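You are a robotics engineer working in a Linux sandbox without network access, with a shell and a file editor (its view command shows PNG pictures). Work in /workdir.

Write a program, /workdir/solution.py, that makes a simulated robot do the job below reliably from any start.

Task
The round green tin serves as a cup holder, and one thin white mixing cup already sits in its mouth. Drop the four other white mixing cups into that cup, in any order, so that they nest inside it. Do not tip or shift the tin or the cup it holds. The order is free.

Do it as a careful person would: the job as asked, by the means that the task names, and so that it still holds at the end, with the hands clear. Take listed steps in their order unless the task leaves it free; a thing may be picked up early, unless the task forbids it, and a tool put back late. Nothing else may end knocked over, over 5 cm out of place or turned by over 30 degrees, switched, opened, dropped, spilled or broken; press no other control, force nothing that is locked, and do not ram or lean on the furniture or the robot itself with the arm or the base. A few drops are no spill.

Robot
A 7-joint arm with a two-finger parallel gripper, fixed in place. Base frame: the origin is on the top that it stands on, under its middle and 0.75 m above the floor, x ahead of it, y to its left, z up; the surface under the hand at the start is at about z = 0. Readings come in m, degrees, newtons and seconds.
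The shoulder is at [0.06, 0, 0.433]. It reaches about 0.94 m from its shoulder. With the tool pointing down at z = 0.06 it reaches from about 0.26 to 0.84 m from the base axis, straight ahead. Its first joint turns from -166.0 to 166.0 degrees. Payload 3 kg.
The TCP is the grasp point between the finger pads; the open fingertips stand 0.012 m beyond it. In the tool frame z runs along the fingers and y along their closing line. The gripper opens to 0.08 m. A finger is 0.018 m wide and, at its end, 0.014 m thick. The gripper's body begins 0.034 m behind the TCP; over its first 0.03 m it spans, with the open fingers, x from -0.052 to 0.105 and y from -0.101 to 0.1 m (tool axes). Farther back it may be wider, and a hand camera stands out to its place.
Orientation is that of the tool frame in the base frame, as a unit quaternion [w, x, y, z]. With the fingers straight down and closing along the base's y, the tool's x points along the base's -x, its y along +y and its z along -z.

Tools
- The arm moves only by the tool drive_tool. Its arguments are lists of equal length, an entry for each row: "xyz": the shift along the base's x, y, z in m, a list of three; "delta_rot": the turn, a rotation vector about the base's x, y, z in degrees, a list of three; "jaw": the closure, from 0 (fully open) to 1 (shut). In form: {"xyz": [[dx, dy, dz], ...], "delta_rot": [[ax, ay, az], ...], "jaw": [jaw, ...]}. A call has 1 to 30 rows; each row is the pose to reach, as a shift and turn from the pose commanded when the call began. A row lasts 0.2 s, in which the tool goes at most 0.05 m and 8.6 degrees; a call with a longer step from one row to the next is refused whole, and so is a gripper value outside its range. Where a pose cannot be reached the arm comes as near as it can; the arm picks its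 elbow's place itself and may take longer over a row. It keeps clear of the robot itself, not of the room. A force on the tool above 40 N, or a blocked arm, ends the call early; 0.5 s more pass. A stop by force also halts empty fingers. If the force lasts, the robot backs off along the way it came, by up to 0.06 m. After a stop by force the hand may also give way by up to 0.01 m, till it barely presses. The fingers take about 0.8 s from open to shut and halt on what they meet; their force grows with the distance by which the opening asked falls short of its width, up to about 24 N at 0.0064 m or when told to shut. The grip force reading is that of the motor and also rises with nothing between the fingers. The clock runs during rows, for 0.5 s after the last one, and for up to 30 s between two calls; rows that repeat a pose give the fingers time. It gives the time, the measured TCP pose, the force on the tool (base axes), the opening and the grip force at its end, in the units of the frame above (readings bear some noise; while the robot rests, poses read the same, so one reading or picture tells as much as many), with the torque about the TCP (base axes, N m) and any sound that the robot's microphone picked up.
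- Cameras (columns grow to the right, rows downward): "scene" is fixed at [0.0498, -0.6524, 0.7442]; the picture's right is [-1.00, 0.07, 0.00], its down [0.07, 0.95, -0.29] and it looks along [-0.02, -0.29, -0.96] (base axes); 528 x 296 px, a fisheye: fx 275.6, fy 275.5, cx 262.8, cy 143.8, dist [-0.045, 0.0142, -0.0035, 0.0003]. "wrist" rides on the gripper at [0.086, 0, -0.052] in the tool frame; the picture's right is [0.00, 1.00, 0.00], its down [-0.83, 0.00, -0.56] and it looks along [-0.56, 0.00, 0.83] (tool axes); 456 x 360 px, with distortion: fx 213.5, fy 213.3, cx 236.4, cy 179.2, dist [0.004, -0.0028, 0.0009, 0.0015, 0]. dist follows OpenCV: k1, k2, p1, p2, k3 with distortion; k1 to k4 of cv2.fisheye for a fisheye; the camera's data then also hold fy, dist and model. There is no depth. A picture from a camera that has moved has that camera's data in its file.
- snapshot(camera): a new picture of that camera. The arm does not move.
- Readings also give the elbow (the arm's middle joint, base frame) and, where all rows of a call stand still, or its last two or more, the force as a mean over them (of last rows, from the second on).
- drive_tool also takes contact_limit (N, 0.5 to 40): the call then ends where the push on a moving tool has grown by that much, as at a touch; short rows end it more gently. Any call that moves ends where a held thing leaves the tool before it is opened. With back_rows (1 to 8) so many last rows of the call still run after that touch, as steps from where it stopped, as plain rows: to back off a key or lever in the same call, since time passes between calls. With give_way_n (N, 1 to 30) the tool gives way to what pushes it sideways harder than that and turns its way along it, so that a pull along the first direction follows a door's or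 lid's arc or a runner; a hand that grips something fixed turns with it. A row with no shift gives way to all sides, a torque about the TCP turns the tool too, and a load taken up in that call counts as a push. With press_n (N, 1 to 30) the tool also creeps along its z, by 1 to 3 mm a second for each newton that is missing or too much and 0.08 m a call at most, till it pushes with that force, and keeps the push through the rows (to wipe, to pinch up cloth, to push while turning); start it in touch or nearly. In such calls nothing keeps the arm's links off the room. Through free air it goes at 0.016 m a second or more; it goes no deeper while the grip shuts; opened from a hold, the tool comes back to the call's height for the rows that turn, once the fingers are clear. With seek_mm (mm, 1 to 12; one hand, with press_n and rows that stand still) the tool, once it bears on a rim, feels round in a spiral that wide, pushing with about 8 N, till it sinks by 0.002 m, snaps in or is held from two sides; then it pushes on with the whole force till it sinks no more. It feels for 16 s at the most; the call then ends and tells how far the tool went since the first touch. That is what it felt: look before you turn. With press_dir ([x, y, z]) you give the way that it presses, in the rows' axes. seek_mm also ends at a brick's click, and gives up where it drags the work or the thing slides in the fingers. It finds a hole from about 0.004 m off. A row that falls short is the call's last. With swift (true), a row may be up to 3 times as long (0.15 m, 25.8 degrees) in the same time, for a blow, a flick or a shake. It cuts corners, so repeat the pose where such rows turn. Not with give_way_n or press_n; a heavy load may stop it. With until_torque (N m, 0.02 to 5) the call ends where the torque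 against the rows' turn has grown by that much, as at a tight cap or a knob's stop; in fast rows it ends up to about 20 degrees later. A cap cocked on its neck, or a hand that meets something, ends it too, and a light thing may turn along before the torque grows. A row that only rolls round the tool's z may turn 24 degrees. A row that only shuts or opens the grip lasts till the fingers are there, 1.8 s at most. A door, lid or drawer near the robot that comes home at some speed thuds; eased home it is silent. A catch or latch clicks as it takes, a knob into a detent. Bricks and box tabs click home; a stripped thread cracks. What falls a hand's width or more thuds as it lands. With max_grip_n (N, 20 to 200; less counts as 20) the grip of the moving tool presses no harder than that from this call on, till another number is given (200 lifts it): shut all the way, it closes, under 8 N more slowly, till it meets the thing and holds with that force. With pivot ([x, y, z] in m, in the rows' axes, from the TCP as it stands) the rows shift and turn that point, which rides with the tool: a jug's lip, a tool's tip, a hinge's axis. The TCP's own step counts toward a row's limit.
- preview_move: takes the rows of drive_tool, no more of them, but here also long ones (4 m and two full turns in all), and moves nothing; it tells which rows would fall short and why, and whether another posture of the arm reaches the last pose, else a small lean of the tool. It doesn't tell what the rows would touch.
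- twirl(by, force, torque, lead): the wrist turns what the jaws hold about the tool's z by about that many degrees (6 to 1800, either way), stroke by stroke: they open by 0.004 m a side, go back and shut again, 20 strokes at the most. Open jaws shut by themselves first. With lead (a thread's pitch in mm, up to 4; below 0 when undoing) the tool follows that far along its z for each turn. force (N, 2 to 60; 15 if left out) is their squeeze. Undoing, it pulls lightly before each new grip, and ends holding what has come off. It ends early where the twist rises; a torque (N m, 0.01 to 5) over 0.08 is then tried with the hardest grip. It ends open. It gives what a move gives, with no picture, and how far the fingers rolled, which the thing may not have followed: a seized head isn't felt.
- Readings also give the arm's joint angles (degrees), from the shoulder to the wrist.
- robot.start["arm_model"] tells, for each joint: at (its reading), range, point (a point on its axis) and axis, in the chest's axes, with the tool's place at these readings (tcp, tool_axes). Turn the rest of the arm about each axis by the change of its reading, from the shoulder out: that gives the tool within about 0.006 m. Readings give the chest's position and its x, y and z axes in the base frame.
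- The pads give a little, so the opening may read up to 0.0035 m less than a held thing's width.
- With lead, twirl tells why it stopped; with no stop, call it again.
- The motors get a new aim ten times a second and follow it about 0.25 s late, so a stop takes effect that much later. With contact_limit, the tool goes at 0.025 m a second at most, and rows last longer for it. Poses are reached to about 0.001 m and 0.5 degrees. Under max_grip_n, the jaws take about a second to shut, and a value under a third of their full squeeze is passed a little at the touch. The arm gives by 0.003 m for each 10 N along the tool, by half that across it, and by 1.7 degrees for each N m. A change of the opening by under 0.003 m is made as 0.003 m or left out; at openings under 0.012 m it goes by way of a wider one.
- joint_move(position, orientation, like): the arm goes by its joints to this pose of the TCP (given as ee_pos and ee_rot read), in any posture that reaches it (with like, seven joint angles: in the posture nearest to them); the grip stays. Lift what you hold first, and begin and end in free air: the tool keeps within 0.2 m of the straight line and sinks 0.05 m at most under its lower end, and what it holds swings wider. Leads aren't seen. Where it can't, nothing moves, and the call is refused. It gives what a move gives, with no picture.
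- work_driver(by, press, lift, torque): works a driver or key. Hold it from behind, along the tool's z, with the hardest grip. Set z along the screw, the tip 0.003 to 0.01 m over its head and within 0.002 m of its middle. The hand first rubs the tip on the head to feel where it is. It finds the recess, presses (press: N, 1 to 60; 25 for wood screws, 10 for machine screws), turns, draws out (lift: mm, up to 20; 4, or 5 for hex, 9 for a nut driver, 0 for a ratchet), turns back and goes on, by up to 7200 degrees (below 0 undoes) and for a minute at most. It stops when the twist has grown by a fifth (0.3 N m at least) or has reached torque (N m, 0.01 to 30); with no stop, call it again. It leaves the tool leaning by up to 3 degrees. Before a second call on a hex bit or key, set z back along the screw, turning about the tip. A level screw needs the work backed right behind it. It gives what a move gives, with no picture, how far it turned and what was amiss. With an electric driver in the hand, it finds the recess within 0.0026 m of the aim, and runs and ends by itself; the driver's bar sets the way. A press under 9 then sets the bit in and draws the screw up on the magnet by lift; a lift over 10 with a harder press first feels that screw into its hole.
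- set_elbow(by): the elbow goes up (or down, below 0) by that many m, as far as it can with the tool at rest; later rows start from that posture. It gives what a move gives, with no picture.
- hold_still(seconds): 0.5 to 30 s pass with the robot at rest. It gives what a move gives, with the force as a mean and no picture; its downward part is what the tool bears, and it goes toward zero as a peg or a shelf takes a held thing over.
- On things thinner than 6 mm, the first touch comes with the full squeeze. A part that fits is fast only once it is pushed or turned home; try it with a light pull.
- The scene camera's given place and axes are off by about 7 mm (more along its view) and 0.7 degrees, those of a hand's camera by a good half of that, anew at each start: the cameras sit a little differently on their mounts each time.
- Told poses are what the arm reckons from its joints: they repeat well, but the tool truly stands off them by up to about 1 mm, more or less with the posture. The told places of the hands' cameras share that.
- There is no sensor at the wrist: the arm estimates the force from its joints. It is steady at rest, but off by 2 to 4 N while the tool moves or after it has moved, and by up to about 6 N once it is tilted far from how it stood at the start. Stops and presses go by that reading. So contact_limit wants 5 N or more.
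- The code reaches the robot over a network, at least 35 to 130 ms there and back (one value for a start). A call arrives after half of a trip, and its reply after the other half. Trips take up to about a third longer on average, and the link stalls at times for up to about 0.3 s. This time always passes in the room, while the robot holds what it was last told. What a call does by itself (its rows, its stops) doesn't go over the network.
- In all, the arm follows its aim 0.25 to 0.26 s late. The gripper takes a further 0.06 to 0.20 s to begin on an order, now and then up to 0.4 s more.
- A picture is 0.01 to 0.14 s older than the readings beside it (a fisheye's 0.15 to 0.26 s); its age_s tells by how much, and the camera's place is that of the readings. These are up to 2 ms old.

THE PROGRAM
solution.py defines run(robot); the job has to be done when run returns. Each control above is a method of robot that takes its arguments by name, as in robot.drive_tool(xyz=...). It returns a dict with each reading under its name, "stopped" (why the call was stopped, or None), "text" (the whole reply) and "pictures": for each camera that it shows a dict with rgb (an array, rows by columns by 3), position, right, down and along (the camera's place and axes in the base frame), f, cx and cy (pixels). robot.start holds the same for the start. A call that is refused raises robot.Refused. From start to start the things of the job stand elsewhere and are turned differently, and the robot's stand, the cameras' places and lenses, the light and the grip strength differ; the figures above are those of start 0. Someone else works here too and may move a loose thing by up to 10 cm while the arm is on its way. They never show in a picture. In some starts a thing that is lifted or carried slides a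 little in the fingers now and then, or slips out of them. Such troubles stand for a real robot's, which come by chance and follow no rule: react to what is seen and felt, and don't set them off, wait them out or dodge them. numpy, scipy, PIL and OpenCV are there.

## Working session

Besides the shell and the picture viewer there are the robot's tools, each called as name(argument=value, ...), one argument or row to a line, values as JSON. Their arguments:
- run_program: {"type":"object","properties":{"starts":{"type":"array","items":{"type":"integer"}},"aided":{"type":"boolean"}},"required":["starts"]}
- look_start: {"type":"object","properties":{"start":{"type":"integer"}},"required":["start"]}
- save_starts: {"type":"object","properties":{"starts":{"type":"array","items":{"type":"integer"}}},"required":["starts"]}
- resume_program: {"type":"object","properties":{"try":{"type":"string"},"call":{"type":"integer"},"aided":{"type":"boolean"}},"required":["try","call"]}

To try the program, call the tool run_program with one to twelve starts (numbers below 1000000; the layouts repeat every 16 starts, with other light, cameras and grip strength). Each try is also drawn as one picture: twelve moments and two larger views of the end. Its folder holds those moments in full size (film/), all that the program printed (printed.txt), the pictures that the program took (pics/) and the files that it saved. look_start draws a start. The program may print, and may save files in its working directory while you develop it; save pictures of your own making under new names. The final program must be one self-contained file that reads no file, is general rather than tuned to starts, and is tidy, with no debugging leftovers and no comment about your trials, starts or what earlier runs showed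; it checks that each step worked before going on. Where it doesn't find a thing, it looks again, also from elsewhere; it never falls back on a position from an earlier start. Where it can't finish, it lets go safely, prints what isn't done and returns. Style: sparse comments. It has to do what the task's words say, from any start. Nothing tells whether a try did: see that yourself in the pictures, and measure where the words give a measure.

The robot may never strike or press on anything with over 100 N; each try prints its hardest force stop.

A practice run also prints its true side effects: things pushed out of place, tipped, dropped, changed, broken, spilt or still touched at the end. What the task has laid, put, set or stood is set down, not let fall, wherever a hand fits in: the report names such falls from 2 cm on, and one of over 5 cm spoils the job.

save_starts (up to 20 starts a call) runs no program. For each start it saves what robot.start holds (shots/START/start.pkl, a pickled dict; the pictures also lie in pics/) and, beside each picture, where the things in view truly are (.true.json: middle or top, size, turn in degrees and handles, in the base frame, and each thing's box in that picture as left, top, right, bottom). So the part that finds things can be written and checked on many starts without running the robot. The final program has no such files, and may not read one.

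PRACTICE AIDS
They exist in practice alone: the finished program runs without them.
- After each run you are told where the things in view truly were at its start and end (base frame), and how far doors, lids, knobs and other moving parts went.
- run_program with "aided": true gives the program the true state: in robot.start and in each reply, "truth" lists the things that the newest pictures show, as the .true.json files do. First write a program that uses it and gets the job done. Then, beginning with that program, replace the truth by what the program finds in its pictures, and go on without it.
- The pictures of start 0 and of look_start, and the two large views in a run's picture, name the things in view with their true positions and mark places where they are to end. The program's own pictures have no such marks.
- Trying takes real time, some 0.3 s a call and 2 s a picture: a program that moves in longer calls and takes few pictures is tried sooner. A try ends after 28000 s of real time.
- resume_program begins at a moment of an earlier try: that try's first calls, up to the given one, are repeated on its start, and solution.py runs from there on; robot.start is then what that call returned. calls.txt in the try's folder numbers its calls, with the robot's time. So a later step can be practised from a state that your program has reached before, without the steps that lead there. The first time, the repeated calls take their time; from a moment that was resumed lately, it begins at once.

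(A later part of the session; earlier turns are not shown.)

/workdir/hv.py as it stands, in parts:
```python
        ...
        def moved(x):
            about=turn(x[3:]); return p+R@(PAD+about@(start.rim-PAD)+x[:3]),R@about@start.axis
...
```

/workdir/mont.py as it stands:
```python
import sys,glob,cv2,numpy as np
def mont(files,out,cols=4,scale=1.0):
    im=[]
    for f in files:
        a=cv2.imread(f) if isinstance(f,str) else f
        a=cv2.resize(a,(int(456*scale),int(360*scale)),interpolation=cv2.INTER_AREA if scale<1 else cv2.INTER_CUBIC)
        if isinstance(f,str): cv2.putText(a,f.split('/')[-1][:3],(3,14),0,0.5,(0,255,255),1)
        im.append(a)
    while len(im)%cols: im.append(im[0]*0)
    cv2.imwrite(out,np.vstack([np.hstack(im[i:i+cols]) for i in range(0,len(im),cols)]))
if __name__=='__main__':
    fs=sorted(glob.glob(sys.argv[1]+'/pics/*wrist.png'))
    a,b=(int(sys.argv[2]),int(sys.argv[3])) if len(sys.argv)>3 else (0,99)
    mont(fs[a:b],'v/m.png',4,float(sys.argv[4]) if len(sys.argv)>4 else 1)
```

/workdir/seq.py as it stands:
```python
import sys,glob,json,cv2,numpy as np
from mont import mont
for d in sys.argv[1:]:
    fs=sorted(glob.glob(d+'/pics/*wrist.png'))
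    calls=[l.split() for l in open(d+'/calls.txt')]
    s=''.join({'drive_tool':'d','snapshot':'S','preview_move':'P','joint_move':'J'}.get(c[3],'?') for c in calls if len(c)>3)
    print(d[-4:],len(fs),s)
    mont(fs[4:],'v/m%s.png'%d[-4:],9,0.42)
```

View /workdir/v/moved.png

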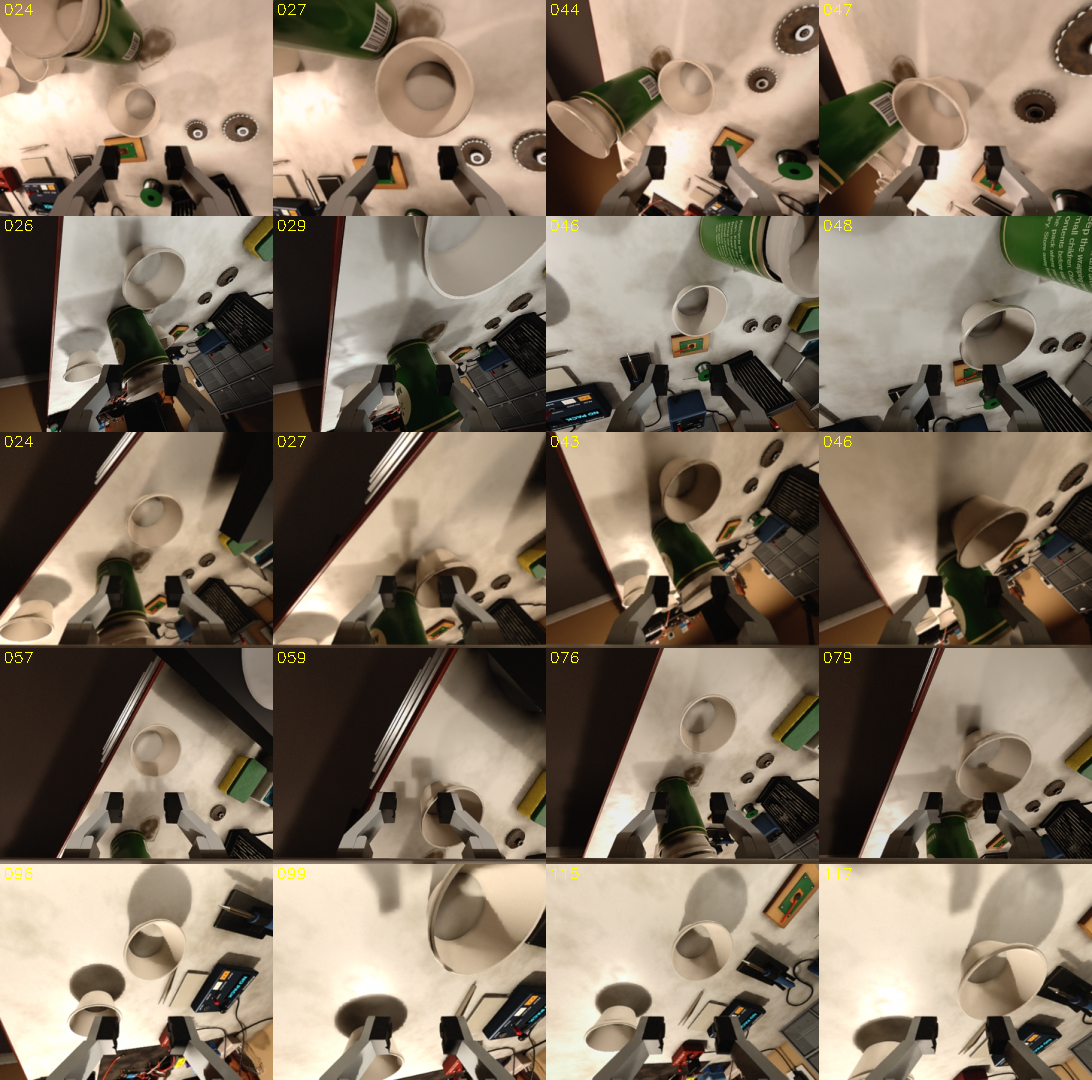

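run_program(
  starts=[1012,1013,1014,1015,1016,1017,1018,1019,1020,1021,1022,1023],
)

```text
start 1012: the program ran to its end; ended at 223 s after 123 calls; force stops 0; side effects: none; picture: runs/033_start1012/film.png
truly, at the start (base frame, m): mixing cup middle [0.718, -0.041, 0.023], turned 115.0 degrees; cup top [0.45, 0.02, 0.1], turned 0.0 degrees; mixing cup middle [0.379, 0.117, 0.023], turned 87.0 degrees; mixing cup middle [0.594, 0.089, 0.023], turned -119.0 degrees; mixing cup middle [0.872, 0.015, 0.023], turned 104.0 degrees; mixing cup middle [0.45, 0.02, 0.117], turned 0.0 degrees; tea tin middle [0.45, 0.02, 0.06], turned 0.0 degrees
truly, at the end (base frame, m): mixing cup middle [0.45, 0.02, 0.134], turned 117.0 degrees; cup top [0.45, 0.02, 0.1], turned 0.0 degrees; mixing cup middle [0.45, 0.02, 0.123], turned -60.0 degrees; mixing cup middle [0.45, 0.02, 0.129], turned 150.0 degrees; mixing cup middle [0.45, 0.02, 0.142], turned 168.0 degrees; mixing cup middle [0.45, 0.02, 0.118], turned 0.0 degrees; tea tin middle [0.45, 0.02, 0.06], turned 0.0 degrees; small gear middle [0.36, 0.195, 0.008], turned 0.0 degrees; large gear middle [0.3, 0.2, 0.008], turned 0.0 degrees; circuit board jig middle [0.5, 0.215, 0.007], turned 0.0 degrees; sponge middle [0.2, 0.185, 0.016]; fume fan rotor middle [0.37, 0.329, 0.07], turned to -0.0 degrees (shut 0.0, open 360.0)
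truly, parts that move: fume fan rotor turns from 0 (shut) to 360 (open) degrees: -0 at the start, -0 to -0 on the way, -0 at the end; fume fan switch turns from -22 (shut) to 22 (open) degrees: -22 at the start, -22 to -22 on the way, -22 at the end; ultrasonic bath start button slides from 0 (shut) to 2 (open) mm: -0 at the start, -0 to -0 on the way, -0 at the end; tweezers leg turns from 0 (shut) to 6 (open) degrees: -0 at the start, -0 to -0 on the way, -0 at the end; servo tester dial turns from 0 (shut) to 140 (open) degrees: 0 at the start, 0 to 0 on the way, 0 at the end; servo tester switch turns from -22 (shut) to 22 (open) degrees: -22 at the start, -22 to -22 on the way, -22 at the end; charger mode switch turns from -22 (shut) to 22 (open) degrees: -22 at the start, -22 to -22 on the way, -22 at the end; charger start button slides from 0 (shut) to 2 (open) mm: -0 at the start, -0 to -0 on the way, -0 at the end
Done: all four cups are nested in the tin's cup.

start 1013: the program ran to its end; ended at 237 s after 125 calls; force stops 0; side effects: none; picture: runs/033_start1013/film.png
truly, at the start (base frame, m): mixing cup middle [0.785, -0.054, 0.023], turned -180.0 degrees; cup top [0.45, 0.02, 0.1], turned 0.0 degrees; mixing cup middle [0.345, 0.11, 0.023], turned 176.0 degrees; mixing cup middle [0.556, 0.097, 0.023], turned 158.0 degrees; mixing cup middle [0.798, 0.083, 0.023], turned 92.0 degrees; fume fan switch middle [0.372, 0.325, 0.143], turned to -22.0 degrees (shut -22.0, open 22.0); ultrasonic bath lid middle [0.14, 0.33, 0.146], turned 0.0 degrees; parts bin middle [0.28, 0.6, 0.635], turned 0.0 degrees; fume fan middle [0.37, 0.33, 0.065], turned 20.0 degrees; ultrasonic bath start button middle [0.202, 0.257, 0.047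], slid to -0.0 (shut 0.0, open 0.002); ultrasonic bath middle [0.14, 0.309, 0.065], turned 0.0 degrees; spray can middle [0.52, 0.56, 0.661], turned 0.0 degrees; sponge middle [0.2, 0.185, 0.016]; large gear middle [0.3, 0.2, 0.008], turned 0.0 degrees; soldering heat dial middle [0.502, 0.434, 0.075], turned to 0.0 degrees (shut 0.0, open 140.0); small gear middle [0.36, 0.195, 0.008], turned 0.0 degrees
truly, at the end (base frame, m): mixing cup middle [0.45, 0.02, 0.137], turned 136.0 degrees; cup top [0.45, 0.02, 0.1], turned 0.0 degrees; mixing cup middle [0.45, 0.02, 0.132], turned 16.0 degrees; mixing cup middle [0.45, 0.02, 0.126], turned 106.0 degrees; mixing cup middle [0.45, 0.02, 0.145], turned 35.0 degrees; mixing cup middle [0.45, 0.02, 0.118], turned 0.0 degrees; tea tin middle [0.45, 0.02, 0.06], turned 0.0 degrees; small gear middle [0.36, 0.195, 0.008], turned 0.0 degrees; large gear middle [0.3, 0.2, 0.008], turned 0.0 degrees; circuit board jig middle [0.5, 0.215, 0.007], turned 0.0 degrees; sponge middle [0.2, 0.185, 0.016]; fume fan rotor middle [0.37, 0.329, 0.07], turned to -0.0 degrees (shut 0.0, open 360.0)
truly, parts that move: fume fan switch turns from -22 (shut) to 22 (open) degrees: -22 at the start, -22 to -22 on the way, -22 at the end; ultrasonic bath start button slides from 0 (shut) to 2 (open) mm: -0 at the start, -0 to -0 on the way, -0 at the end; soldering heat dial turns from 0 (shut) to 140 (open) degrees: 0 at the start, 0 to 0 on the way, 0 at the end; fume fan rotor turns from 0 (shut) to 360 (open) degrees: -0 at the start, -0 to -0 on the way, -0 at the end; tweezers leg turns from 0 (shut) to 6 (open) degrees: -0 at the start, -0 to -0 on the way, -0 at the end; servo tester dial turns from 0 (shut) to 140 (open) degrees: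 0 at the start, 0 to 0 on the way, 0 at the end; servo tester switch turns from -22 (shut) to 22 (open) degrees: -22 at the start, -22 to -22 on the way, -22 at the end; charger mode switch turns from -22 (shut) to 22 (open) degrees: -22 at the start, -22 to -22 on the way, -22 at the end
Done: all four cups are nested in the tin's cup.

start 1014: the program ran to its end; ended at 216 s after 120 calls; force stops 0; side effects: none; picture: runs/033_start1014/film.png
truly, at the start (base frame, m): mixing cup middle [0.605, -0.043, 0.023], turned 10.0 degrees; cup top [0.45, 0.02, 0.1], turned 0.0 degrees; mixing cup middle [0.213, -0.036, 0.023], turned 172.0 degrees; mixing cup middle [0.57, 0.095, 0.023], turned 53.0 degrees; mixing cup middle [0.873, -0.018, 0.023], turned -81.0 degrees; fume fan switch middle [0.372, 0.325, 0.143], turned to -22.0 degrees (shut -22.0, open 22.0); fume fan rotor middle [0.37, 0.329, 0.07], turned to -0.0 degrees (shut 0.0, open 360.0); mixing cup middle [0.45, 0.02, 0.117], turned 0.0 degrees; fume fan middle [0.37, 0.33, 0.065], turned 20.0 degrees; soldering heat dial middle [0.502, 0.434, 0.075], turned to 0.0 degrees (shut 0.0, open 140.0); solder reel middle [0.483, 0.31, 0.013], turned 0.0 degrees; soldering station switch middle [0.548, 0.427, 0.077], turned to -22.0 degrees (shut -22.0, open 22.0); circuit board jig middle [0.5, 0.215, 0.007], turned 0.0 degrees; small gear middle [0.36, 0.195, 0.008], turned 0.0 degrees; tea tin middle [0.45, 0.02, 0.06], turned 0.0 degrees; ultrasonic bath lid middle [0.14, 0.33, 0.146], turned 0.0 degrees
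truly, at the end (base frame, m): mixing cup middle [0.45, 0.02, 0.129], turned -1.0 degrees; cup top [0.45, 0.02, 0.1], turned 0.0 degrees; mixing cup middle [0.45, 0.019, 0.134], turned 149.0 degrees; mixing cup middle [0.45, 0.02, 0.123], turned -1.0 degrees; mixing cup middle [0.45, 0.02, 0.142], turned -134.0 degrees; mixing cup middle [0.45, 0.02, 0.118], turned 0.0 degrees; tea tin middle [0.45, 0.02, 0.06], turned 0.0 degrees; small gear middle [0.36, 0.195, 0.008], turned 0.0 degrees; large gear middle [0.3, 0.2, 0.008], turned 0.0 degrees; circuit board jig middle [0.5, 0.215, 0.007], turned 0.0 degrees; sponge middle [0.2, 0.185, 0.016]; fume fan rotor middle [0.37, 0.329, 0.07], turned to -0.0 degrees (shut 0.0, open 360.0)
truly, parts that move: fume fan switch turns from -22 (shut) to 22 (open) degrees: -22 at the start, -22 to -22 on the way, -22 at the end; fume fan rotor turns from 0 (shut) to 360 (open) degrees: -0 at the start, -0 to -0 on the way, -0 at the end; soldering heat dial turns from 0 (shut) to 140 (open) degrees: 0 at the start, 0 to 0 on the way, 0 at the end; soldering station switch turns from -22 (shut) to 22 (open) degrees: -22 at the start, -22 to -22 on the way, -22 at the end; ultrasonic bath start button slides from 0 (shut) to 2 (open) mm: -0 at the start, -0 to -0 on the way, -0 at the end; tweezers leg turns from 0 (shut) to 6 (open) degrees: -0 at the start, -0 to -0 on the way, -0 at the end; servo tester dial turns from 0 (shut) to 140 (open) degrees: 0 at the start, 0 to 0 on the way, 0 at the end; servo tester switch turns from -22 (shut) to 22 (open) degrees: -22 at the start, -22 to -22 on the way, -22 at the end
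Done: all four cups are nested in the tin's cup.

start 1015: the program ran to its end; ended at 243 s after 137 calls; force stops 0; side effects: none; picture: runs/033_start1015/film.png
truly, at the start (base frame, m): mixing cup middle [0.306, 0.029, 0.023], turned 1.0 degrees; cup top [0.45, -0.02, 0.1], turned 180.0 degrees; mixing cup middle [0.813, -0.009, 0.023], turned 53.0 degrees; mixing cup middle [0.348, -0.086, 0.023], turned -177.0 degrees; mixing cup middle [0.192, -0.112, 0.023], turned -172.0 degrees; fume fan switch middle [0.528, -0.325, 0.143], turned to -22.0 degrees (shut -22.0, open 22.0); fume fan rotor middle [0.529, -0.329, 0.07], turned to -0.0 degrees (shut 0.0, open 360.0); mixing cup middle [0.45, -0.02, 0.117], turned 180.0 degrees; fume fan middle [0.53, -0.33, 0.065], turned -160.0 degrees; soldering heat dial middle [0.398, -0.434, 0.075], turned to 0.0 degrees (shut 0.0, open 140.0); soldering station switch middle [0.352, -0.427, 0.077], turned to -22.0 degrees (shut -22.0, open 22.0); solder reel middle [0.417, -0.31, 0.013], turned 180.0 degrees; circuit board jig middle [0.4, -0.215, 0.007], turned 180.0 degrees; soldering iron middle [0.285, -0.266, 0.033], turned -180.0 degrees; tea tin middle [0.45, -0.02, 0.06], turned 180.0 degrees; small gear middle [0.54, -0.195, 0.008], turned 180.0 degrees
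truly, at the end (base frame, m): mixing cup middle [0.45, -0.02, 0.131], turned -48.0 degrees; cup top [0.45, -0.02, 0.1], turned 180.0 degrees; mixing cup middle [0.45, -0.02, 0.142], turned 14.0 degrees; mixing cup middle [0.45, -0.02, 0.126], turned 162.0 degrees; mixing cup middle [0.45, -0.02, 0.137], turned 161.0 degrees; mixing cup middle [0.45, -0.02, 0.118], turned 180.0 degrees; tea tin middle [0.45, -0.02, 0.06], turned 180.0 degrees; fume fan switch middle [0.528, -0.325, 0.143], turned to -22.0 degrees (shut -22.0, open 22.0); circuit board jig middle [0.4, -0.215, 0.007], turned 180.0 degrees; small gear middle [0.54, -0.195, 0.008], turned 180.0 degrees; soldering iron middle [0.285, -0.266, 0.033], turned -180.0 degrees; fume fan rotor middle [0.529, -0.329, 0.07], turned to -0.0 degrees (shut 0.0, open 360.0); large gear middle [0.6, -0.2, 0.008], turned 180.0 degrees; solder reel middle [0.417, -0.31, 0.013], turned 180.0 degrees; fume fan middle [0.53, -0.33, 0.065], turned -160.0 degrees; soldering iron rest middle [0.285, -0.285, 0.021], turned 0.0 degrees
truly, parts that move: fume fan switch turns from -22 (shut) to 22 (open) degrees: -22 at the start, -22 to -22 on the way, -22 at the end; fume fan rotor turns from 0 (shut) to 360 (open) degrees: -0 at the start, -0 to -0 on the way, -0 at the end; soldering heat dial turns from 0 (shut) to 140 (open) degrees: 0 at the start, 0 to 0 on the way, 0 at the end; soldering station switch turns from -22 (shut) to 22 (open) degrees: -22 at the start, -22 to -22 on the way, -22 at the end; ultrasonic bath start button slides from 0 (shut) to 2 (open) mm: -0 at the start, -0 to -0 on the way, -0 at the end; tweezers leg turns from 0 (shut) to 6 (open) degrees: -0 at the start, -0 to -0 on the way, -0 at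 the end; kitchen scale tare button slides from 0 (shut) to 2 (open) mm: -0 at the start, -0 to -0 on the way, -0 at the end; charger mode switch turns from -22 (shut) to 22 (open) degrees: -22 at the start, -22 to -22 on the way, -22 at the end
Done: all four cups are nested in the tin's cup.

start 1016: the program ran to its end; ended at 223 s after 122 calls; force stops 0; side effects: none; picture: runs/033_start1016/film.png
truly, at the start (base frame, m): mixing cup middle [0.745, 0.01, 0.023], turned -44.0 degrees; cup top [0.45, 0.02, 0.1], turned 0.0 degrees; mixing cup middle [0.446, 0.132, 0.023], turned 0.0 degrees; mixing cup middle [0.599, 0.005, 0.023], turned -53.0 degrees; mixing cup middle [0.906, -0.036, 0.023], turned -6.0 degrees; fume fan switch middle [0.372, 0.325, 0.143], turned to -22.0 degrees (shut -22.0, open 22.0); mixing cup middle [0.45, 0.02, 0.117], turned 0.0 degrees; tea tin middle [0.45, 0.02, 0.06], turned 0.0 degrees; fume fan rotor middle [0.37, 0.329, 0.07], turned to -0.0 degrees (shut 0.0, open 360.0); fume fan middle [0.37, 0.33, 0.065], turned 20.0 degrees; small gear middle [0.36, 0.195, 0.008], turned 0.0 degrees; circuit board jig middle [0.5, 0.215, 0.007], turned 0.0 degrees; large gear middle [0.3, 0.2, 0.008], turned 0.0 degrees; ultrasonic bath lid middle [0.14, 0.33, 0.146], turned 0.0 degrees; solder reel middle [0.483, 0.31, 0.013], turned 0.0 degrees; soldering heat dial middle [0.502, 0.434, 0.075], turned to 0.0 degrees (shut 0.0, open 140.0)
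truly, at the end (base frame, m): mixing cup middle [0.45, 0.02, 0.138], turned -62.0 degrees; cup top [0.45, 0.02, 0.1], turned 0.0 degrees; mixing cup middle [0.45, 0.02, 0.126], turned -72.0 degrees; mixing cup middle [0.45, 0.02, 0.133], turned -65.0 degrees; mixing cup middle [0.45, 0.02, 0.146], turned -43.0 degrees; mixing cup middle [0.45, 0.02, 0.118], turned 0.0 degrees; tea tin middle [0.45, 0.02, 0.06], turned 0.0 degrees; small gear middle [0.36, 0.195, 0.008], turned 0.0 degrees; large gear middle [0.3, 0.2, 0.008], turned 0.0 degrees; circuit board jig middle [0.5, 0.215, 0.007], turned 0.0 degrees; sponge middle [0.2, 0.185, 0.016]; fume fan rotor middle [0.37, 0.329, 0.07], turned to -0.0 degrees (shut 0.0, open 360.0)
truly, parts that move: fume fan switch turns from -22 (shut) to 22 (open) degrees: -22 at the start, -22 to -22 on the way, -22 at the end; fume fan rotor turns from 0 (shut) to 360 (open) degrees: -0 at the start, -0 to -0 on the way, -0 at the end; soldering heat dial turns from 0 (shut) to 140 (open) degrees: 0 at the start, 0 to 0 on the way, 0 at the end; ultrasonic bath start button slides from 0 (shut) to 2 (open) mm: -0 at the start, -0 to -0 on the way, -0 at the end; tweezers leg turns from 0 (shut) to 6 (open) degrees: -0 at the start, -0 to -0 on the way, -0 at the end; servo tester dial turns from 0 (shut) to 140 (open) degrees: 0 at the start, 0 to 0 on the way, 0 at the end; servo tester switch turns from -22 (shut) to 22 (open) degrees: -22 at the start, -22 to -22 on the way, -22 at the end; charger mode switch turns from -22 (shut) to 22 (open) degrees: -22 at the start, -22 to -22 on the way, -22 at the end
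Done: all four cups are nested in the tin's cup.

start 1017: the program ran to its end; ended at 244 s after 135 calls; force stops 0; side effects: none; picture: runs/033_start1017/film.png
truly, at the start (base frame, m): mixing cup middle [0.588, -0.039, 0.023], turned 103.0 degrees; cup top [0.45, 0.02, 0.1], turned 0.0 degrees; mixing cup middle [0.341, 0.0, 0.023], turned -124.0 degrees; mixing cup middle [0.496, 0.12, 0.023], turned -12.0 degrees; mixing cup middle [0.764, 0.083, 0.023], turned 102.0 degrees; fume fan switch middle [0.372, 0.325, 0.143], turned to -22.0 degrees (shut -22.0, open 22.0); mixing cup middle [0.45, 0.02, 0.117], turned 0.0 degrees; fume fan rotor middle [0.37, 0.329, 0.07], turned to -0.0 degrees (shut 0.0, open 360.0); tea tin middle [0.45, 0.02, 0.06], turned 0.0 degrees; fume fan middle [0.37, 0.33, 0.065], turned 20.0 degrees; circuit board jig middle [0.5, 0.215, 0.007], turned 0.0 degrees; small gear middle [0.36, 0.195, 0.008], turned 0.0 degrees; solder reel middle [0.483, 0.31, 0.013], turned 0.0 degrees; large gear middle [0.3, 0.2, 0.008], turned 0.0 degrees; soldering heat dial middle [0.502, 0.434, 0.075], turned to 0.0 degrees (shut 0.0, open 140.0); soldering station switch middle [0.548, 0.427, 0.077], turned to -22.0 degrees (shut -22.0, open 22.0)
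truly, at the end (base frame, m): mixing cup middle [0.45, 0.02, 0.134], turned 94.0 degrees; cup top [0.45, 0.02, 0.1], turned 0.0 degrees; mixing cup middle [0.45, 0.02, 0.14], turned -146.0 degrees; mixing cup middle [0.45, 0.02, 0.126], turned -101.0 degrees; mixing cup middle [0.45, 0.02, 0.148], turned 108.0 degrees; mixing cup middle [0.45, 0.02, 0.118], turned 0.0 degrees; tea tin middle [0.45, 0.02, 0.06], turned 0.0 degrees; small gear middle [0.36, 0.195, 0.008], turned 0.0 degrees; large gear middle [0.3, 0.2, 0.008], turned 0.0 degrees; circuit board jig middle [0.5, 0.215, 0.007], turned 0.0 degrees; sponge middle [0.2, 0.185, 0.016]; fume fan rotor middle [0.37, 0.329, 0.07], turned to -0.0 degrees (shut 0.0, open 360.0)
truly, parts that move: fume fan switch turns from -22 (shut) to 22 (open) degrees: -22 at the start, -22 to -22 on the way, -22 at the end; fume fan rotor turns from 0 (shut) to 360 (open) degrees: -0 at the start, -0 to -0 on the way, -0 at the end; soldering heat dial turns from 0 (shut) to 140 (open) degrees: 0 at the start, 0 to 0 on the way, 0 at the end; soldering station switch turns from -22 (shut) to 22 (open) degrees: -22 at the start, -22 to -22 on the way, -22 at the end; ultrasonic bath start button slides from 0 (shut) to 2 (open) mm: -0 at the start, -0 to -0 on the way, -0 at the end; tweezers leg turns from 0 (shut) to 6 (open) degrees: -0 at the start, -0 to -0 on the way, -0 at the end; servo tester dial turns from 0 (shut) to 140 (open) degrees: 0 at the start, 0 to 0 on the way, 0 at the end; servo tester switch turns from -22 (shut) to 22 (open) degrees: -22 at the start, -22 to -22 on the way, -22 at the end
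Done: all four cups are nested in the tin's cup.

start 1018: the program ran to its end; ended at 223 s after 123 calls; force stops 0; side effects: none; picture: runs/033_start1018/film.png
truly, at the start (base frame, m): mixing cup middle [0.777, 0.066, 0.023], turned -116.0 degrees; cup top [0.45, 0.02, 0.1], turned 0.0 degrees; mixing cup middle [0.218, 0.077, 0.023], turned -101.0 degrees; mixing cup middle [0.584, 0.087, 0.023], turned -140.0 degrees; mixing cup middle [0.92, 0.12, 0.023], turned 42.0 degrees; mixing cup middle [0.45, 0.02, 0.117], turned 0.0 degrees; tea tin middle [0.45, 0.02, 0.06], turned 0.0 degrees
truly, at the end (base frame, m): mixing cup middle [0.45, 0.02, 0.138], turned -168.0 degrees; cup top [0.45, 0.02, 0.1], turned 0.0 degrees; mixing cup middle [0.45, 0.02, 0.13], turned 143.0 degrees; mixing cup middle [0.45, 0.02, 0.123], turned 179.0 degrees; mixing cup middle [0.45, 0.02, 0.146], turned 90.0 degrees; mixing cup middle [0.45, 0.02, 0.118], turned 0.0 degrees; tea tin middle [0.45, 0.02, 0.06], turned 0.0 degrees; small gear middle [0.36, 0.195, 0.008], turned 0.0 degrees; large gear middle [0.3, 0.2, 0.008], turned 0.0 degrees; circuit board jig middle [0.5, 0.215, 0.007], turned 0.0 degrees; sponge middle [0.2, 0.185, 0.016]; fume fan rotor middle [0.37, 0.329, 0.07], turned to -0.0 degrees (shut 0.0, open 360.0)
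truly, parts that move: tweezers leg turns from 0 (shut) to 6 (open) degrees: -0 at the start, -0 to -0 on the way, -0 at the end; fume fan switch turns from -22 (shut) to 22 (open) degrees: -22 at the start, -22 to -22 on the way, -22 at the end; fume fan rotor turns from 0 (shut) to 360 (open) degrees: -0 at the start, -0 to -0 on the way, -0 at the end; ultrasonic bath start button slides from 0 (shut) to 2 (open) mm: -0 at the start, -0 to -0 on the way, -0 at the end; servo tester dial turns from 0 (shut) to 140 (open) degrees: 0 at the start, 0 to 0 on the way, 0 at the end; servo tester switch turns from -22 (shut) to 22 (open) degrees: -22 at the start, -22 to -22 on the way, -22 at the end; charger mode switch turns from -22 (shut) to 22 (open) degrees: -22 at the start, -22 to -22 on the way, -22 at the end; charger start button slides from 0 (shut) to 2 (open) mm: -0 at the start, -0 to -0 on the way, -0 at the end
Done: all four cups are nested in the tin's cup.

start 1019: the program ran to its end; ended at 218 s after 122 calls; force stops 0; side effects: none; picture: runs/033_start1019/film.png
truly, at the start (base frame, m): mixing cup middle [0.562, -0.057, 0.023], turned 125.0 degrees; cup top [0.45, 0.02, 0.1], turned 0.0 degrees; mixing cup middle [0.234, 0.031, 0.023], turned -82.0 degrees; mixing cup middle [0.587, 0.078, 0.023], turned 12.0 degrees; mixing cup middle [0.745, 0.109, 0.023], turned -32.0 degrees; fume fan switch middle [0.372, 0.325, 0.143], turned to -22.0 degrees (shut -22.0, open 22.0); parts bin middle [0.28, 0.6, 0.635], turned 0.0 degrees; ultrasonic bath lid middle [0.14, 0.33, 0.146], turned 0.0 degrees; fume fan rotor middle [0.37, 0.329, 0.07], turned to -0.0 degrees (shut 0.0, open 360.0); fume fan middle [0.37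, 0.33, 0.065], turned 20.0 degrees; spray can middle [0.52, 0.56, 0.661], turned 0.0 degrees; soldering heat dial middle [0.502, 0.434, 0.075], turned to 0.0 degrees (shut 0.0, open 140.0); ultrasonic bath start button middle [0.202, 0.257, 0.047], slid to -0.0 (shut 0.0, open 0.002); spray can middle [0.6, 0.56, 0.661], turned 20.0 degrees; solder reel middle [0.483, 0.31, 0.013], turned 0.0 degrees; ultrasonic bath middle [0.14, 0.309, 0.065], turned 0.0 degrees
truly, at the end (base frame, m): mixing cup middle [0.45, 0.02, 0.126], turned 110.0 degrees; cup top [0.45, 0.02, 0.1], turned 0.0 degrees; mixing cup middle [0.45, 0.02, 0.138], turned -125.0 degrees; mixing cup middle [0.45, 0.02, 0.133], turned -33.0 degrees; mixing cup middle [0.449, 0.02, 0.143], turned -34.0 degrees; mixing cup middle [0.45, 0.02, 0.118], turned 0.0 degrees; tea tin middle [0.45, 0.02, 0.06], turned 0.0 degrees; small gear middle [0.36, 0.195, 0.008], turned 0.0 degrees; large gear middle [0.3, 0.2, 0.008], turned 0.0 degrees; circuit board jig middle [0.5, 0.215, 0.007], turned 0.0 degrees; sponge middle [0.2, 0.185, 0.016]; fume fan rotor middle [0.37, 0.329, 0.07], turned to -0.0 degrees (shut 0.0, open 360.0)
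truly, parts that move: fume fan switch turns from -22 (shut) to 22 (open) degrees: -22 at the start, -22 to -22 on the way, -22 at the end; fume fan rotor turns from 0 (shut) to 360 (open) degrees: -0 at the start, -0 to -0 on the way, -0 at the end; soldering heat dial turns from 0 (shut) to 140 (open) degrees: 0 at the start, 0 to 0 on the way, 0 at the end; ultrasonic bath start button slides from 0 (shut) to 2 (open) mm: -0 at the start, -0 to -0 on the way, -0 at the end; tweezers leg turns from 0 (shut) to 6 (open) degrees: -0 at the start, -0 to -0 on the way, -0 at the end; servo tester dial turns from 0 (shut) to 140 (open) degrees: 0 at the start, 0 to 0 on the way, 0 at the end; servo tester switch turns from -22 (shut) to 22 (open) degrees: -22 at the start, -22 to -22 on the way, -22 at the end; charger mode switch turns from -22 (shut) to 22 (open) degrees: -22 at the start, -22 to -22 on the way, -22 at the end
Done: all four cups are nested in the tin's cup.

start 1020: the program ran to its end; ended at 241 s after 137 calls; force stops 0; side effects: none; picture: runs/033_start1020/film.png
truly, at the start (base frame, m): mixing cup middle [0.583, -0.053, 0.023], turned 73.0 degrees; cup top [0.45, 0.02, 0.1], turned 0.0 degrees; mixing cup middle [0.322, -0.069, 0.023], turned -178.0 degrees; mixing cup middle [0.584, 0.112, 0.023], turned 74.0 degrees; mixing cup middle [0.776, 0.098, 0.023], turned 180.0 degrees
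truly, at the end (base frame, m): mixing cup middle [0.45, 0.02, 0.123], turned 61.0 degrees; cup top [0.45, 0.02, 0.1], turned 0.0 degrees; mixing cup middle [0.45, 0.02, 0.131], turned 170.0 degrees; mixing cup middle [0.449, 0.019, 0.14], turned 35.0 degrees; mixing cup middle [0.449, 0.02, 0.145], turned -177.0 degrees; mixing cup middle [0.45, 0.02, 0.118], turned 0.0 degrees; tea tin middle [0.45, 0.02, 0.06], turned 0.0 degrees; small gear middle [0.36, 0.195, 0.008], turned 0.0 degrees; large gear middle [0.3, 0.2, 0.008], turned 0.0 degrees; circuit board jig middle [0.5, 0.215, 0.007], turned 0.0 degrees; sponge middle [0.2, 0.185, 0.016]
truly, parts that move: fume fan rotor turns from 0 (shut) to 360 (open) degrees: -0 at the start, -0 to -0 on the way, -0 at the end; tweezers leg turns from 0 (shut) to 6 (open) degrees: -0 at the start, -0 to -0 on the way, -0 at the end; fume fan switch turns from -22 (shut) to 22 (open) degrees: -22 at the start, -22 to -22 on the way, -22 at the end; ultrasonic bath start button slides from 0 (shut) to 2 (open) mm: -0 at the start, -0 to -0 on the way, -0 at the end; servo tester dial turns from 0 (shut) to 140 (open) degrees: 0 at the start, 0 to 0 on the way, 0 at the end; servo tester switch turns from -22 (shut) to 22 (open) degrees: -22 at the start, -22 to -22 on the way, -22 at the end; charger mode switch turns from -22 (shut) to 22 (open) degrees: -22 at the start, -22 to -22 on the way, -22 at the end; charger start button slides from 0 (shut) to 2 (open) mm: -0 at the start, -0 to -0 on the way, -0 at the end
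Done: all four cups are nested in the tin's cup.

start 1021: the program ran to its end; ended at 256 s after 142 calls; force stops 0; side effects: none; picture: runs/033_start1021/film.png
truly, at the start (base frame, m): mixing cup middle [0.328, -0.419, 0.023], turned -161.0 degrees; cup top [0.297, -0.269, 0.1], turned -45.0 degrees; mixing cup middle [0.112, -0.201, 0.023], turned 148.0 degrees; mixing cup middle [0.457, -0.377, 0.023], turned -150.0 degrees; mixing cup middle [0.695, -0.532, 0.023], turned 1.0 degrees; mixing cup middle [0.297, -0.269, 0.117], turned -45.0 degrees
truly, at the end (base frame, m): mixing cup middle [0.297, -0.269, 0.126], turned -157.0 degrees; cup top [0.297, -0.269, 0.101], turned -45.0 degrees; mixing cup middle [0.297, -0.269, 0.142], turned 145.0 degrees; mixing cup middle [0.297, -0.269, 0.134], turned -169.0 degrees; mixing cup middle [0.297, -0.269, 0.147], turned 55.0 degrees; mixing cup middle [0.297, -0.269, 0.118], turned -45.0 degrees; tea tin middle [0.297, -0.269, 0.06], turned -45.0 degrees; small gear middle [0.357, -0.081, 0.008], turned -45.0 degrees; circuit board jig middle [0.47, -0.166, 0.007], turned -45.0 degrees; large gear middle [0.318, -0.035, 0.008], turned -45.0 degrees; fume fan rotor middle [0.459, 0.006, 0.07], turned to -0.0 degrees (shut 0.0, open 360.0)
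truly, parts that move: fume fan rotor turns from 0 (shut) to 360 (open) degrees: -0 at the start, -0 to -0 on the way, -0 at the end; fume fan switch turns from -22 (shut) to 22 (open) degrees: -22 at the start, -22 to -22 on the way, -22 at the end; ultrasonic bath start button slides from 0 (shut) to 2 (open) mm: -0 at the start, -0 to -0 on the way, -0 at the end; tweezers leg turns from 0 (shut) to 6 (open) degrees: -0 at the start, -0 to -0 on the way, -0 at the end; charger mode switch turns from -22 (shut) to 22 (open) degrees: -22 at the start, -22 to -22 on the way, -22 at the end; servo tester dial turns from 0 (shut) to 140 (open) degrees: 0 at the start, 0 to 0 on the way, 0 at the end; charger start button slides from 0 (shut) to 2 (open) mm: -0 at the start, -0 to -0 on the way, -0 at the end; servo tester switch turns from -22 (shut) to 22 (open) degrees: -22 at the start, -22 to -22 on the way, -22 at the end
Done: all four cups are nested in the tin's cup.

start 1022: the program ran to its end; ended at 228 s after 122 calls; force stops 0; side effects: none; picture: runs/033_start1022/film.png
truly, at the start (base frame, m): mixing cup middle [0.07, -0.681, 0.023], turned 118.0 degrees; cup top [0.02, -0.45, 0.1], turned -90.0 degrees; mixing cup middle [0.082, -0.201, 0.023], turned 71.0 degrees; mixing cup middle [0.068, -0.558, 0.023], turned -15.0 degrees; mixing cup middle [0.112, -0.863, 0.023], turned -70.0 degrees; mixing cup middle [0.02, -0.45, 0.117], turned -90.0 degrees; tea tin middle [0.02, -0.45, 0.06], turned -90.0 degrees
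truly, at the end (base frame, m): mixing cup middle [0.02, -0.451, 0.131], turned 98.0 degrees; cup top [0.02, -0.45, 0.1], turned -90.0 degrees; mixing cup middle [0.02, -0.45, 0.136], turned -20.0 degrees; mixing cup middle [0.02, -0.451, 0.123], turned -60.0 degrees; mixing cup middle [0.02, -0.451, 0.141], turned -21.0 degrees; mixing cup middle [0.02, -0.45, 0.118], turned -90.0 degrees; tea tin middle [0.02, -0.45, 0.06], turned -90.0 degrees; fume fan switch middle [0.325, -0.372, 0.143], turned to -22.0 degrees (shut -22.0, open 22.0); small gear middle [0.195, -0.36, 0.008], turned -90.0 degrees; large gear middle [0.2, -0.3, 0.008], turned -90.0 degrees; sponge middle [0.185, -0.2, 0.016]; ultrasonic bath start button middle [0.257, -0.202, 0.047], slid to -0.0 (shut 0.0, open 0.002); fume fan rotor middle [0.329, -0.371, 0.07], turned to -0.0 degrees (shut 0.0, open 360.0); ultrasonic bath lid middle [0.33, -0.14, 0.146], turned -90.0 degrees; circuit board jig middle [0.215, -0.5, 0.007], turned -90.0 degrees
truly, parts that move: fume fan rotor turns from 0 (shut) to 360 (open) degrees: -0 at the start, -0 to -0 on the way, -0 at the end; fume fan switch turns from -22 (shut) to 22 (open) degrees: -22 at the start, -22 to -22 on the way, -22 at the end; ultrasonic bath start button slides from 0 (shut) to 2 (open) mm: -0 at the start, -0 to -0 on the way, -0 at the end; tweezers leg turns from 0 (shut) to 6 (open) degrees: -0 at the start, -0 to -0 on the way, -0 at the end; charger mode switch turns from -22 (shut) to 22 (open) degrees: -22 at the start, -22 to -22 on the way, -22 at the end; charger start button slides from 0 (shut) to 2 (open) mm: -0 at the start, -0 to -0 on the way, -0 at the end; servo tester dial turns from 0 (shut) to 140 (open) degrees: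 0 at the start, 0 to 0 on the way, 0 at the end; test servo horn turns from -60 (shut) to 60 (open) degrees: -20 at the start, -20 to -20 on the way, -20 at the end
Done: all four cups are nested in the tin's cup.

start 1023: the program ran to its end; ended at 250 s after 138 calls; force stops 0; side effects: none; picture: runs/033_start1023/film.png
truly, at the start (base frame, m): mixing cup middle [0.48, 0.4, 0.023], turned 9.0 degrees; cup top [0.304, 0.332, 0.1], turned 45.0 degrees; mixing cup middle [0.236, 0.206, 0.023], turned 155.0 degrees; mixing cup middle [0.383, 0.489, 0.023], turned -73.0 degrees; mixing cup middle [0.596, 0.694, 0.023], turned -131.0 degrees; mixing cup middle [0.304, 0.332, 0.117], turned 45.0 degrees; tea tin middle [0.304, 0.332, 0.06], turned 45.0 degrees; fume fan rotor middle [0.03, 0.494, 0.07], turned to -0.0 degrees (shut 0.0, open 360.0); circuit board jig middle [0.202, 0.506, 0.007], turned 45.0 degrees; fume fan middle [0.028, 0.495, 0.065], turned 65.0 degrees; soldering iron middle [0.247, 0.623, 0.033], turned 45.0 degrees; solder reel middle [0.122, 0.561, 0.013], turned 45.0 degrees; soldering heat dial middle [0.048, 0.662, 0.075], turned to 0.0 degrees (shut 0.0, open 140.0); small gear middle [0.117, 0.392, 0.008], turned 45.0 degrees; soldering iron rest middle [0.233, 0.636, 0.021], turned -135.0 degrees
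truly, at the end (base frame, m): mixing cup middle [0.304, 0.332, 0.137], turned 3.0 degrees; cup top [0.304, 0.332, 0.1], turned 45.0 degrees; mixing cup middle [0.304, 0.332, 0.126], turned -175.0 degrees; mixing cup middle [0.304, 0.332, 0.132], turned -120.0 degrees; mixing cup middle [0.304, 0.332, 0.142], turned 121.0 degrees; mixing cup middle [0.304, 0.332, 0.118], turned 45.0 degrees; tea tin middle [0.304, 0.332, 0.06], turned 45.0 degrees; small gear middle [0.117, 0.392, 0.008], turned 45.0 degrees; large gear middle [0.071, 0.354, 0.008], turned 45.0 degrees; sponge middle [0.011, 0.272, 0.016]; circuit board jig middle [0.202, 0.506, 0.007], turned 45.0 degrees
truly, parts that move: fume fan rotor turns from 0 (shut) to 360 (open) degrees: -0 at the start, -0 to -0 on the way, -0 at the end; soldering heat dial turns from 0 (shut) to 140 (open) degrees: 0 at the start, 0 to 0 on the way, 0 at the end; fume fan switch turns from -22 (shut) to 22 (open) degrees: -22 at the start, -22 to -22 on the way, -22 at the end; ultrasonic bath start button slides from 0 (shut) to 2 (open) mm: -0 at the start, -0 to -0 on the way, -0 at the end; tweezers leg turns from 0 (shut) to 6 (open) degrees: -0 at the start, -0 to -0 on the way, -0 at the end; servo tester dial turns from 0 (shut) to 140 (open) degrees: 0 at the start, 0 to 0 on the way, 0 at the end; servo tester switch turns from -22 (shut) to 22 (open) degrees: -22 at the start, -22 to -22 on the way, -22 at the end; charger mode switch turns from -22 (shut) to 22 (open) degrees: -22 at the start, -22 to -22 on the way, -22 at the end
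Done: all four cups are nested in the tin's cup.
```

```bash
cd /workdir && python seq.py runs/033_start10* && python - <<'E'
import glob,re
from mont import mont
sel=[]
for d in sorted(glob.glob('runs/033_start10*')):
    calls=[l.split() for l in open(d+'/calls.txt')]
    s=''.join({'drive_tool':'d','snapshot':'S','preview_move':'P','joint_move':'J'}.get(c[3],'?') for c in calls if len(c)>3)
    fs=sorted(glob.glob(d+'/pics/*wrist.png'))[1:]
    starts=[m.start() for m in re.finditer('P+',s)]+[len(s)]
    for a,b in zip(starts,starts[1:]):
        seg=s[a:b]
        if 'dddddd' not in seg:
            i=s[:a].count('S'); n=seg.count('S')
            print(d[-4:],seg,[f[-13:-10] for f in fs[i:i+n]])
            sel+=fs[i:i+4]
mont(sel,'v/moved.png',4,0.6)
E
cmp solution.py runs/033_start1023/solution.py && echo same
```

```text
1012 36 dSdSdSdSdSdSdSdPdddSdSddddSdddSdSddddddSdSdPddSdSddddSddSdSddddddSdSdPddSdSddddSddSdSddddddSdSdPdddSdSddddSddSdSddddddSdSdd
1013 37 dSdSdSdSdSdSdSdSdPddSdSddddSddSdSddddddSdSdPddSdSddddSdddSdSddddddSdSdPddSdSddddSddSdSddddddSdSdJdPddSdSddddSddSdSddddddSdSdd
1014 36 dSdSdSdSdSdSdSdPddSdSddddSddSdSddddddSdSdPddSdSddddSddSdSddddddSdSdPddSdSddddSddSdSddddddSdSdPddSdSddddSddSdSddddddSdSdd
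1015 41 dSdSdSdSdSdSdSdPddSdSddddSddSdSddddddSdSdPdddSdSdddSdSdSdPddSdSddddSddSdSddddddSdSdPPddSdSddddSddSdSddddddSdSdPddSdSddddSddSdSddddddSdSdd
1016 36 dSdSdSdSdSdSdSdPddSdSddddSddSdSddddddSdSdPddSdSddddSddSdSddddddSdSdPddSdSddddSddSdSddddddSdSdJdPddSdSddddSddSdSddddddSdSdd
1017 41 dSdSdSdSdSdSdSdPddSdSdddSdSdSdPddSdSddddSddSdSddddddSdSdPddSdSddddSddSdSddddddSdSdPddSdSddddSddSdSddddddSdSdPddSdSddddSddSdSddddddSdSdd
1018 36 dSdSdSdSdSdSdSdPddSdSddddSddSdSddddddSdSdPddSdSddddSddSdSddddddSdSdPddSdSddddSddSdSddddddSdSdJdPdddSdSddddSddSdSddddddSdSdd
1019 37 dSdSdSdSdSdSdSdSdPddSdSddddSddSdSddddddSdSdPddSdSddddSddSdSddddddSdSdPddSdSddddSddSdSddddddSdSdPddSdSddddSddSdSddddddSdSdd
1020 42 dSdSdSdSdSdSdSdSdPddSdSddddSddSdSddddddSdSdPddSdSdddSdSdSdPddSdSddddSddSdSddddddSdSdPddSdSddddSddSdSddddddSdSdPddSdSddddSddSdSddddddSdSdd
1021 43 dSdSdSdSdSdSdJdSdSdSdPddSdSdddSdSdSdPddSdSddddSddSdSddddddSdSdPddSdSddddSddSdSddddddSdSdPddSdSddddSddSdSddddddSdSdPdddSdSddddSddSdSddddddSdSdd
1022 36 ddSdSdSdSdSdSdSdPddSdSddddSddSdSddddddSdSdPddSdSddddSddSdSddddddSdSdPddSdSddddSddSdSddddddSdSdPdddSdSddddSddSdSddddddSdSdd
1023 41 dSdSdSdSdSdSdSdPddSdSdddSdSdSdPddSdSddddSddSdSddddddSdSdJdPddSdSddddSddSdSddddddSdSdPddSdSddddSddSdSddddddSdSdPPddSdSddddSddSdSddddddSdSdd
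1015 PdddSdSdddSdSdSd ['058', '061', '066', '068', '070']
1017 PddSdSdddSdSdSd ['024', '027', '032', '034', '036']
1020 PddSdSdddSdSdSd ['058', '061', '066', '068', '070']
1021 PddSdSdddSdSdSd ['032', '035', '040', '042', '044']
1023 PddSdSdddSdSdSd ['024', '027', '032', '034', '036']
same
```

View /workdir/v/moved.png

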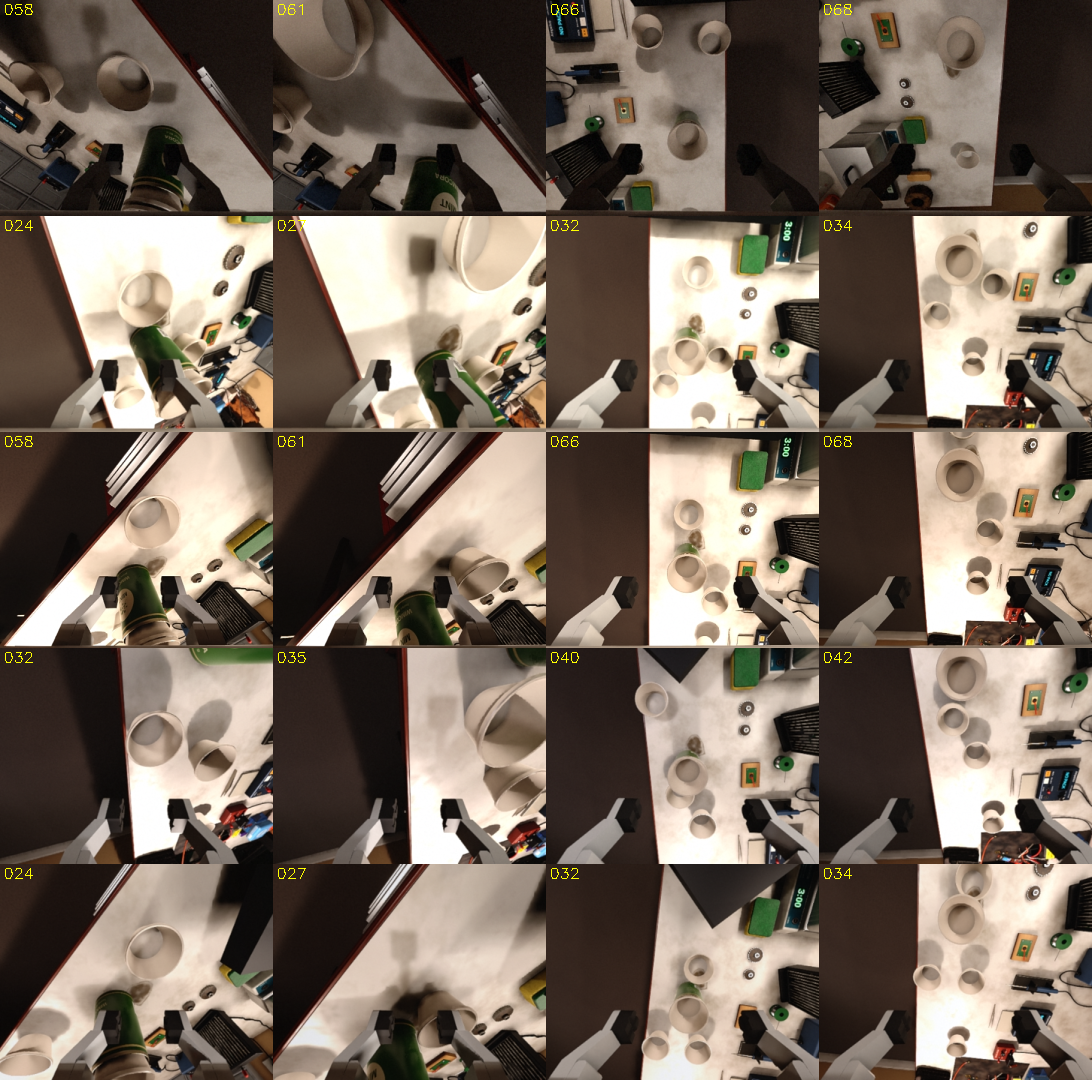

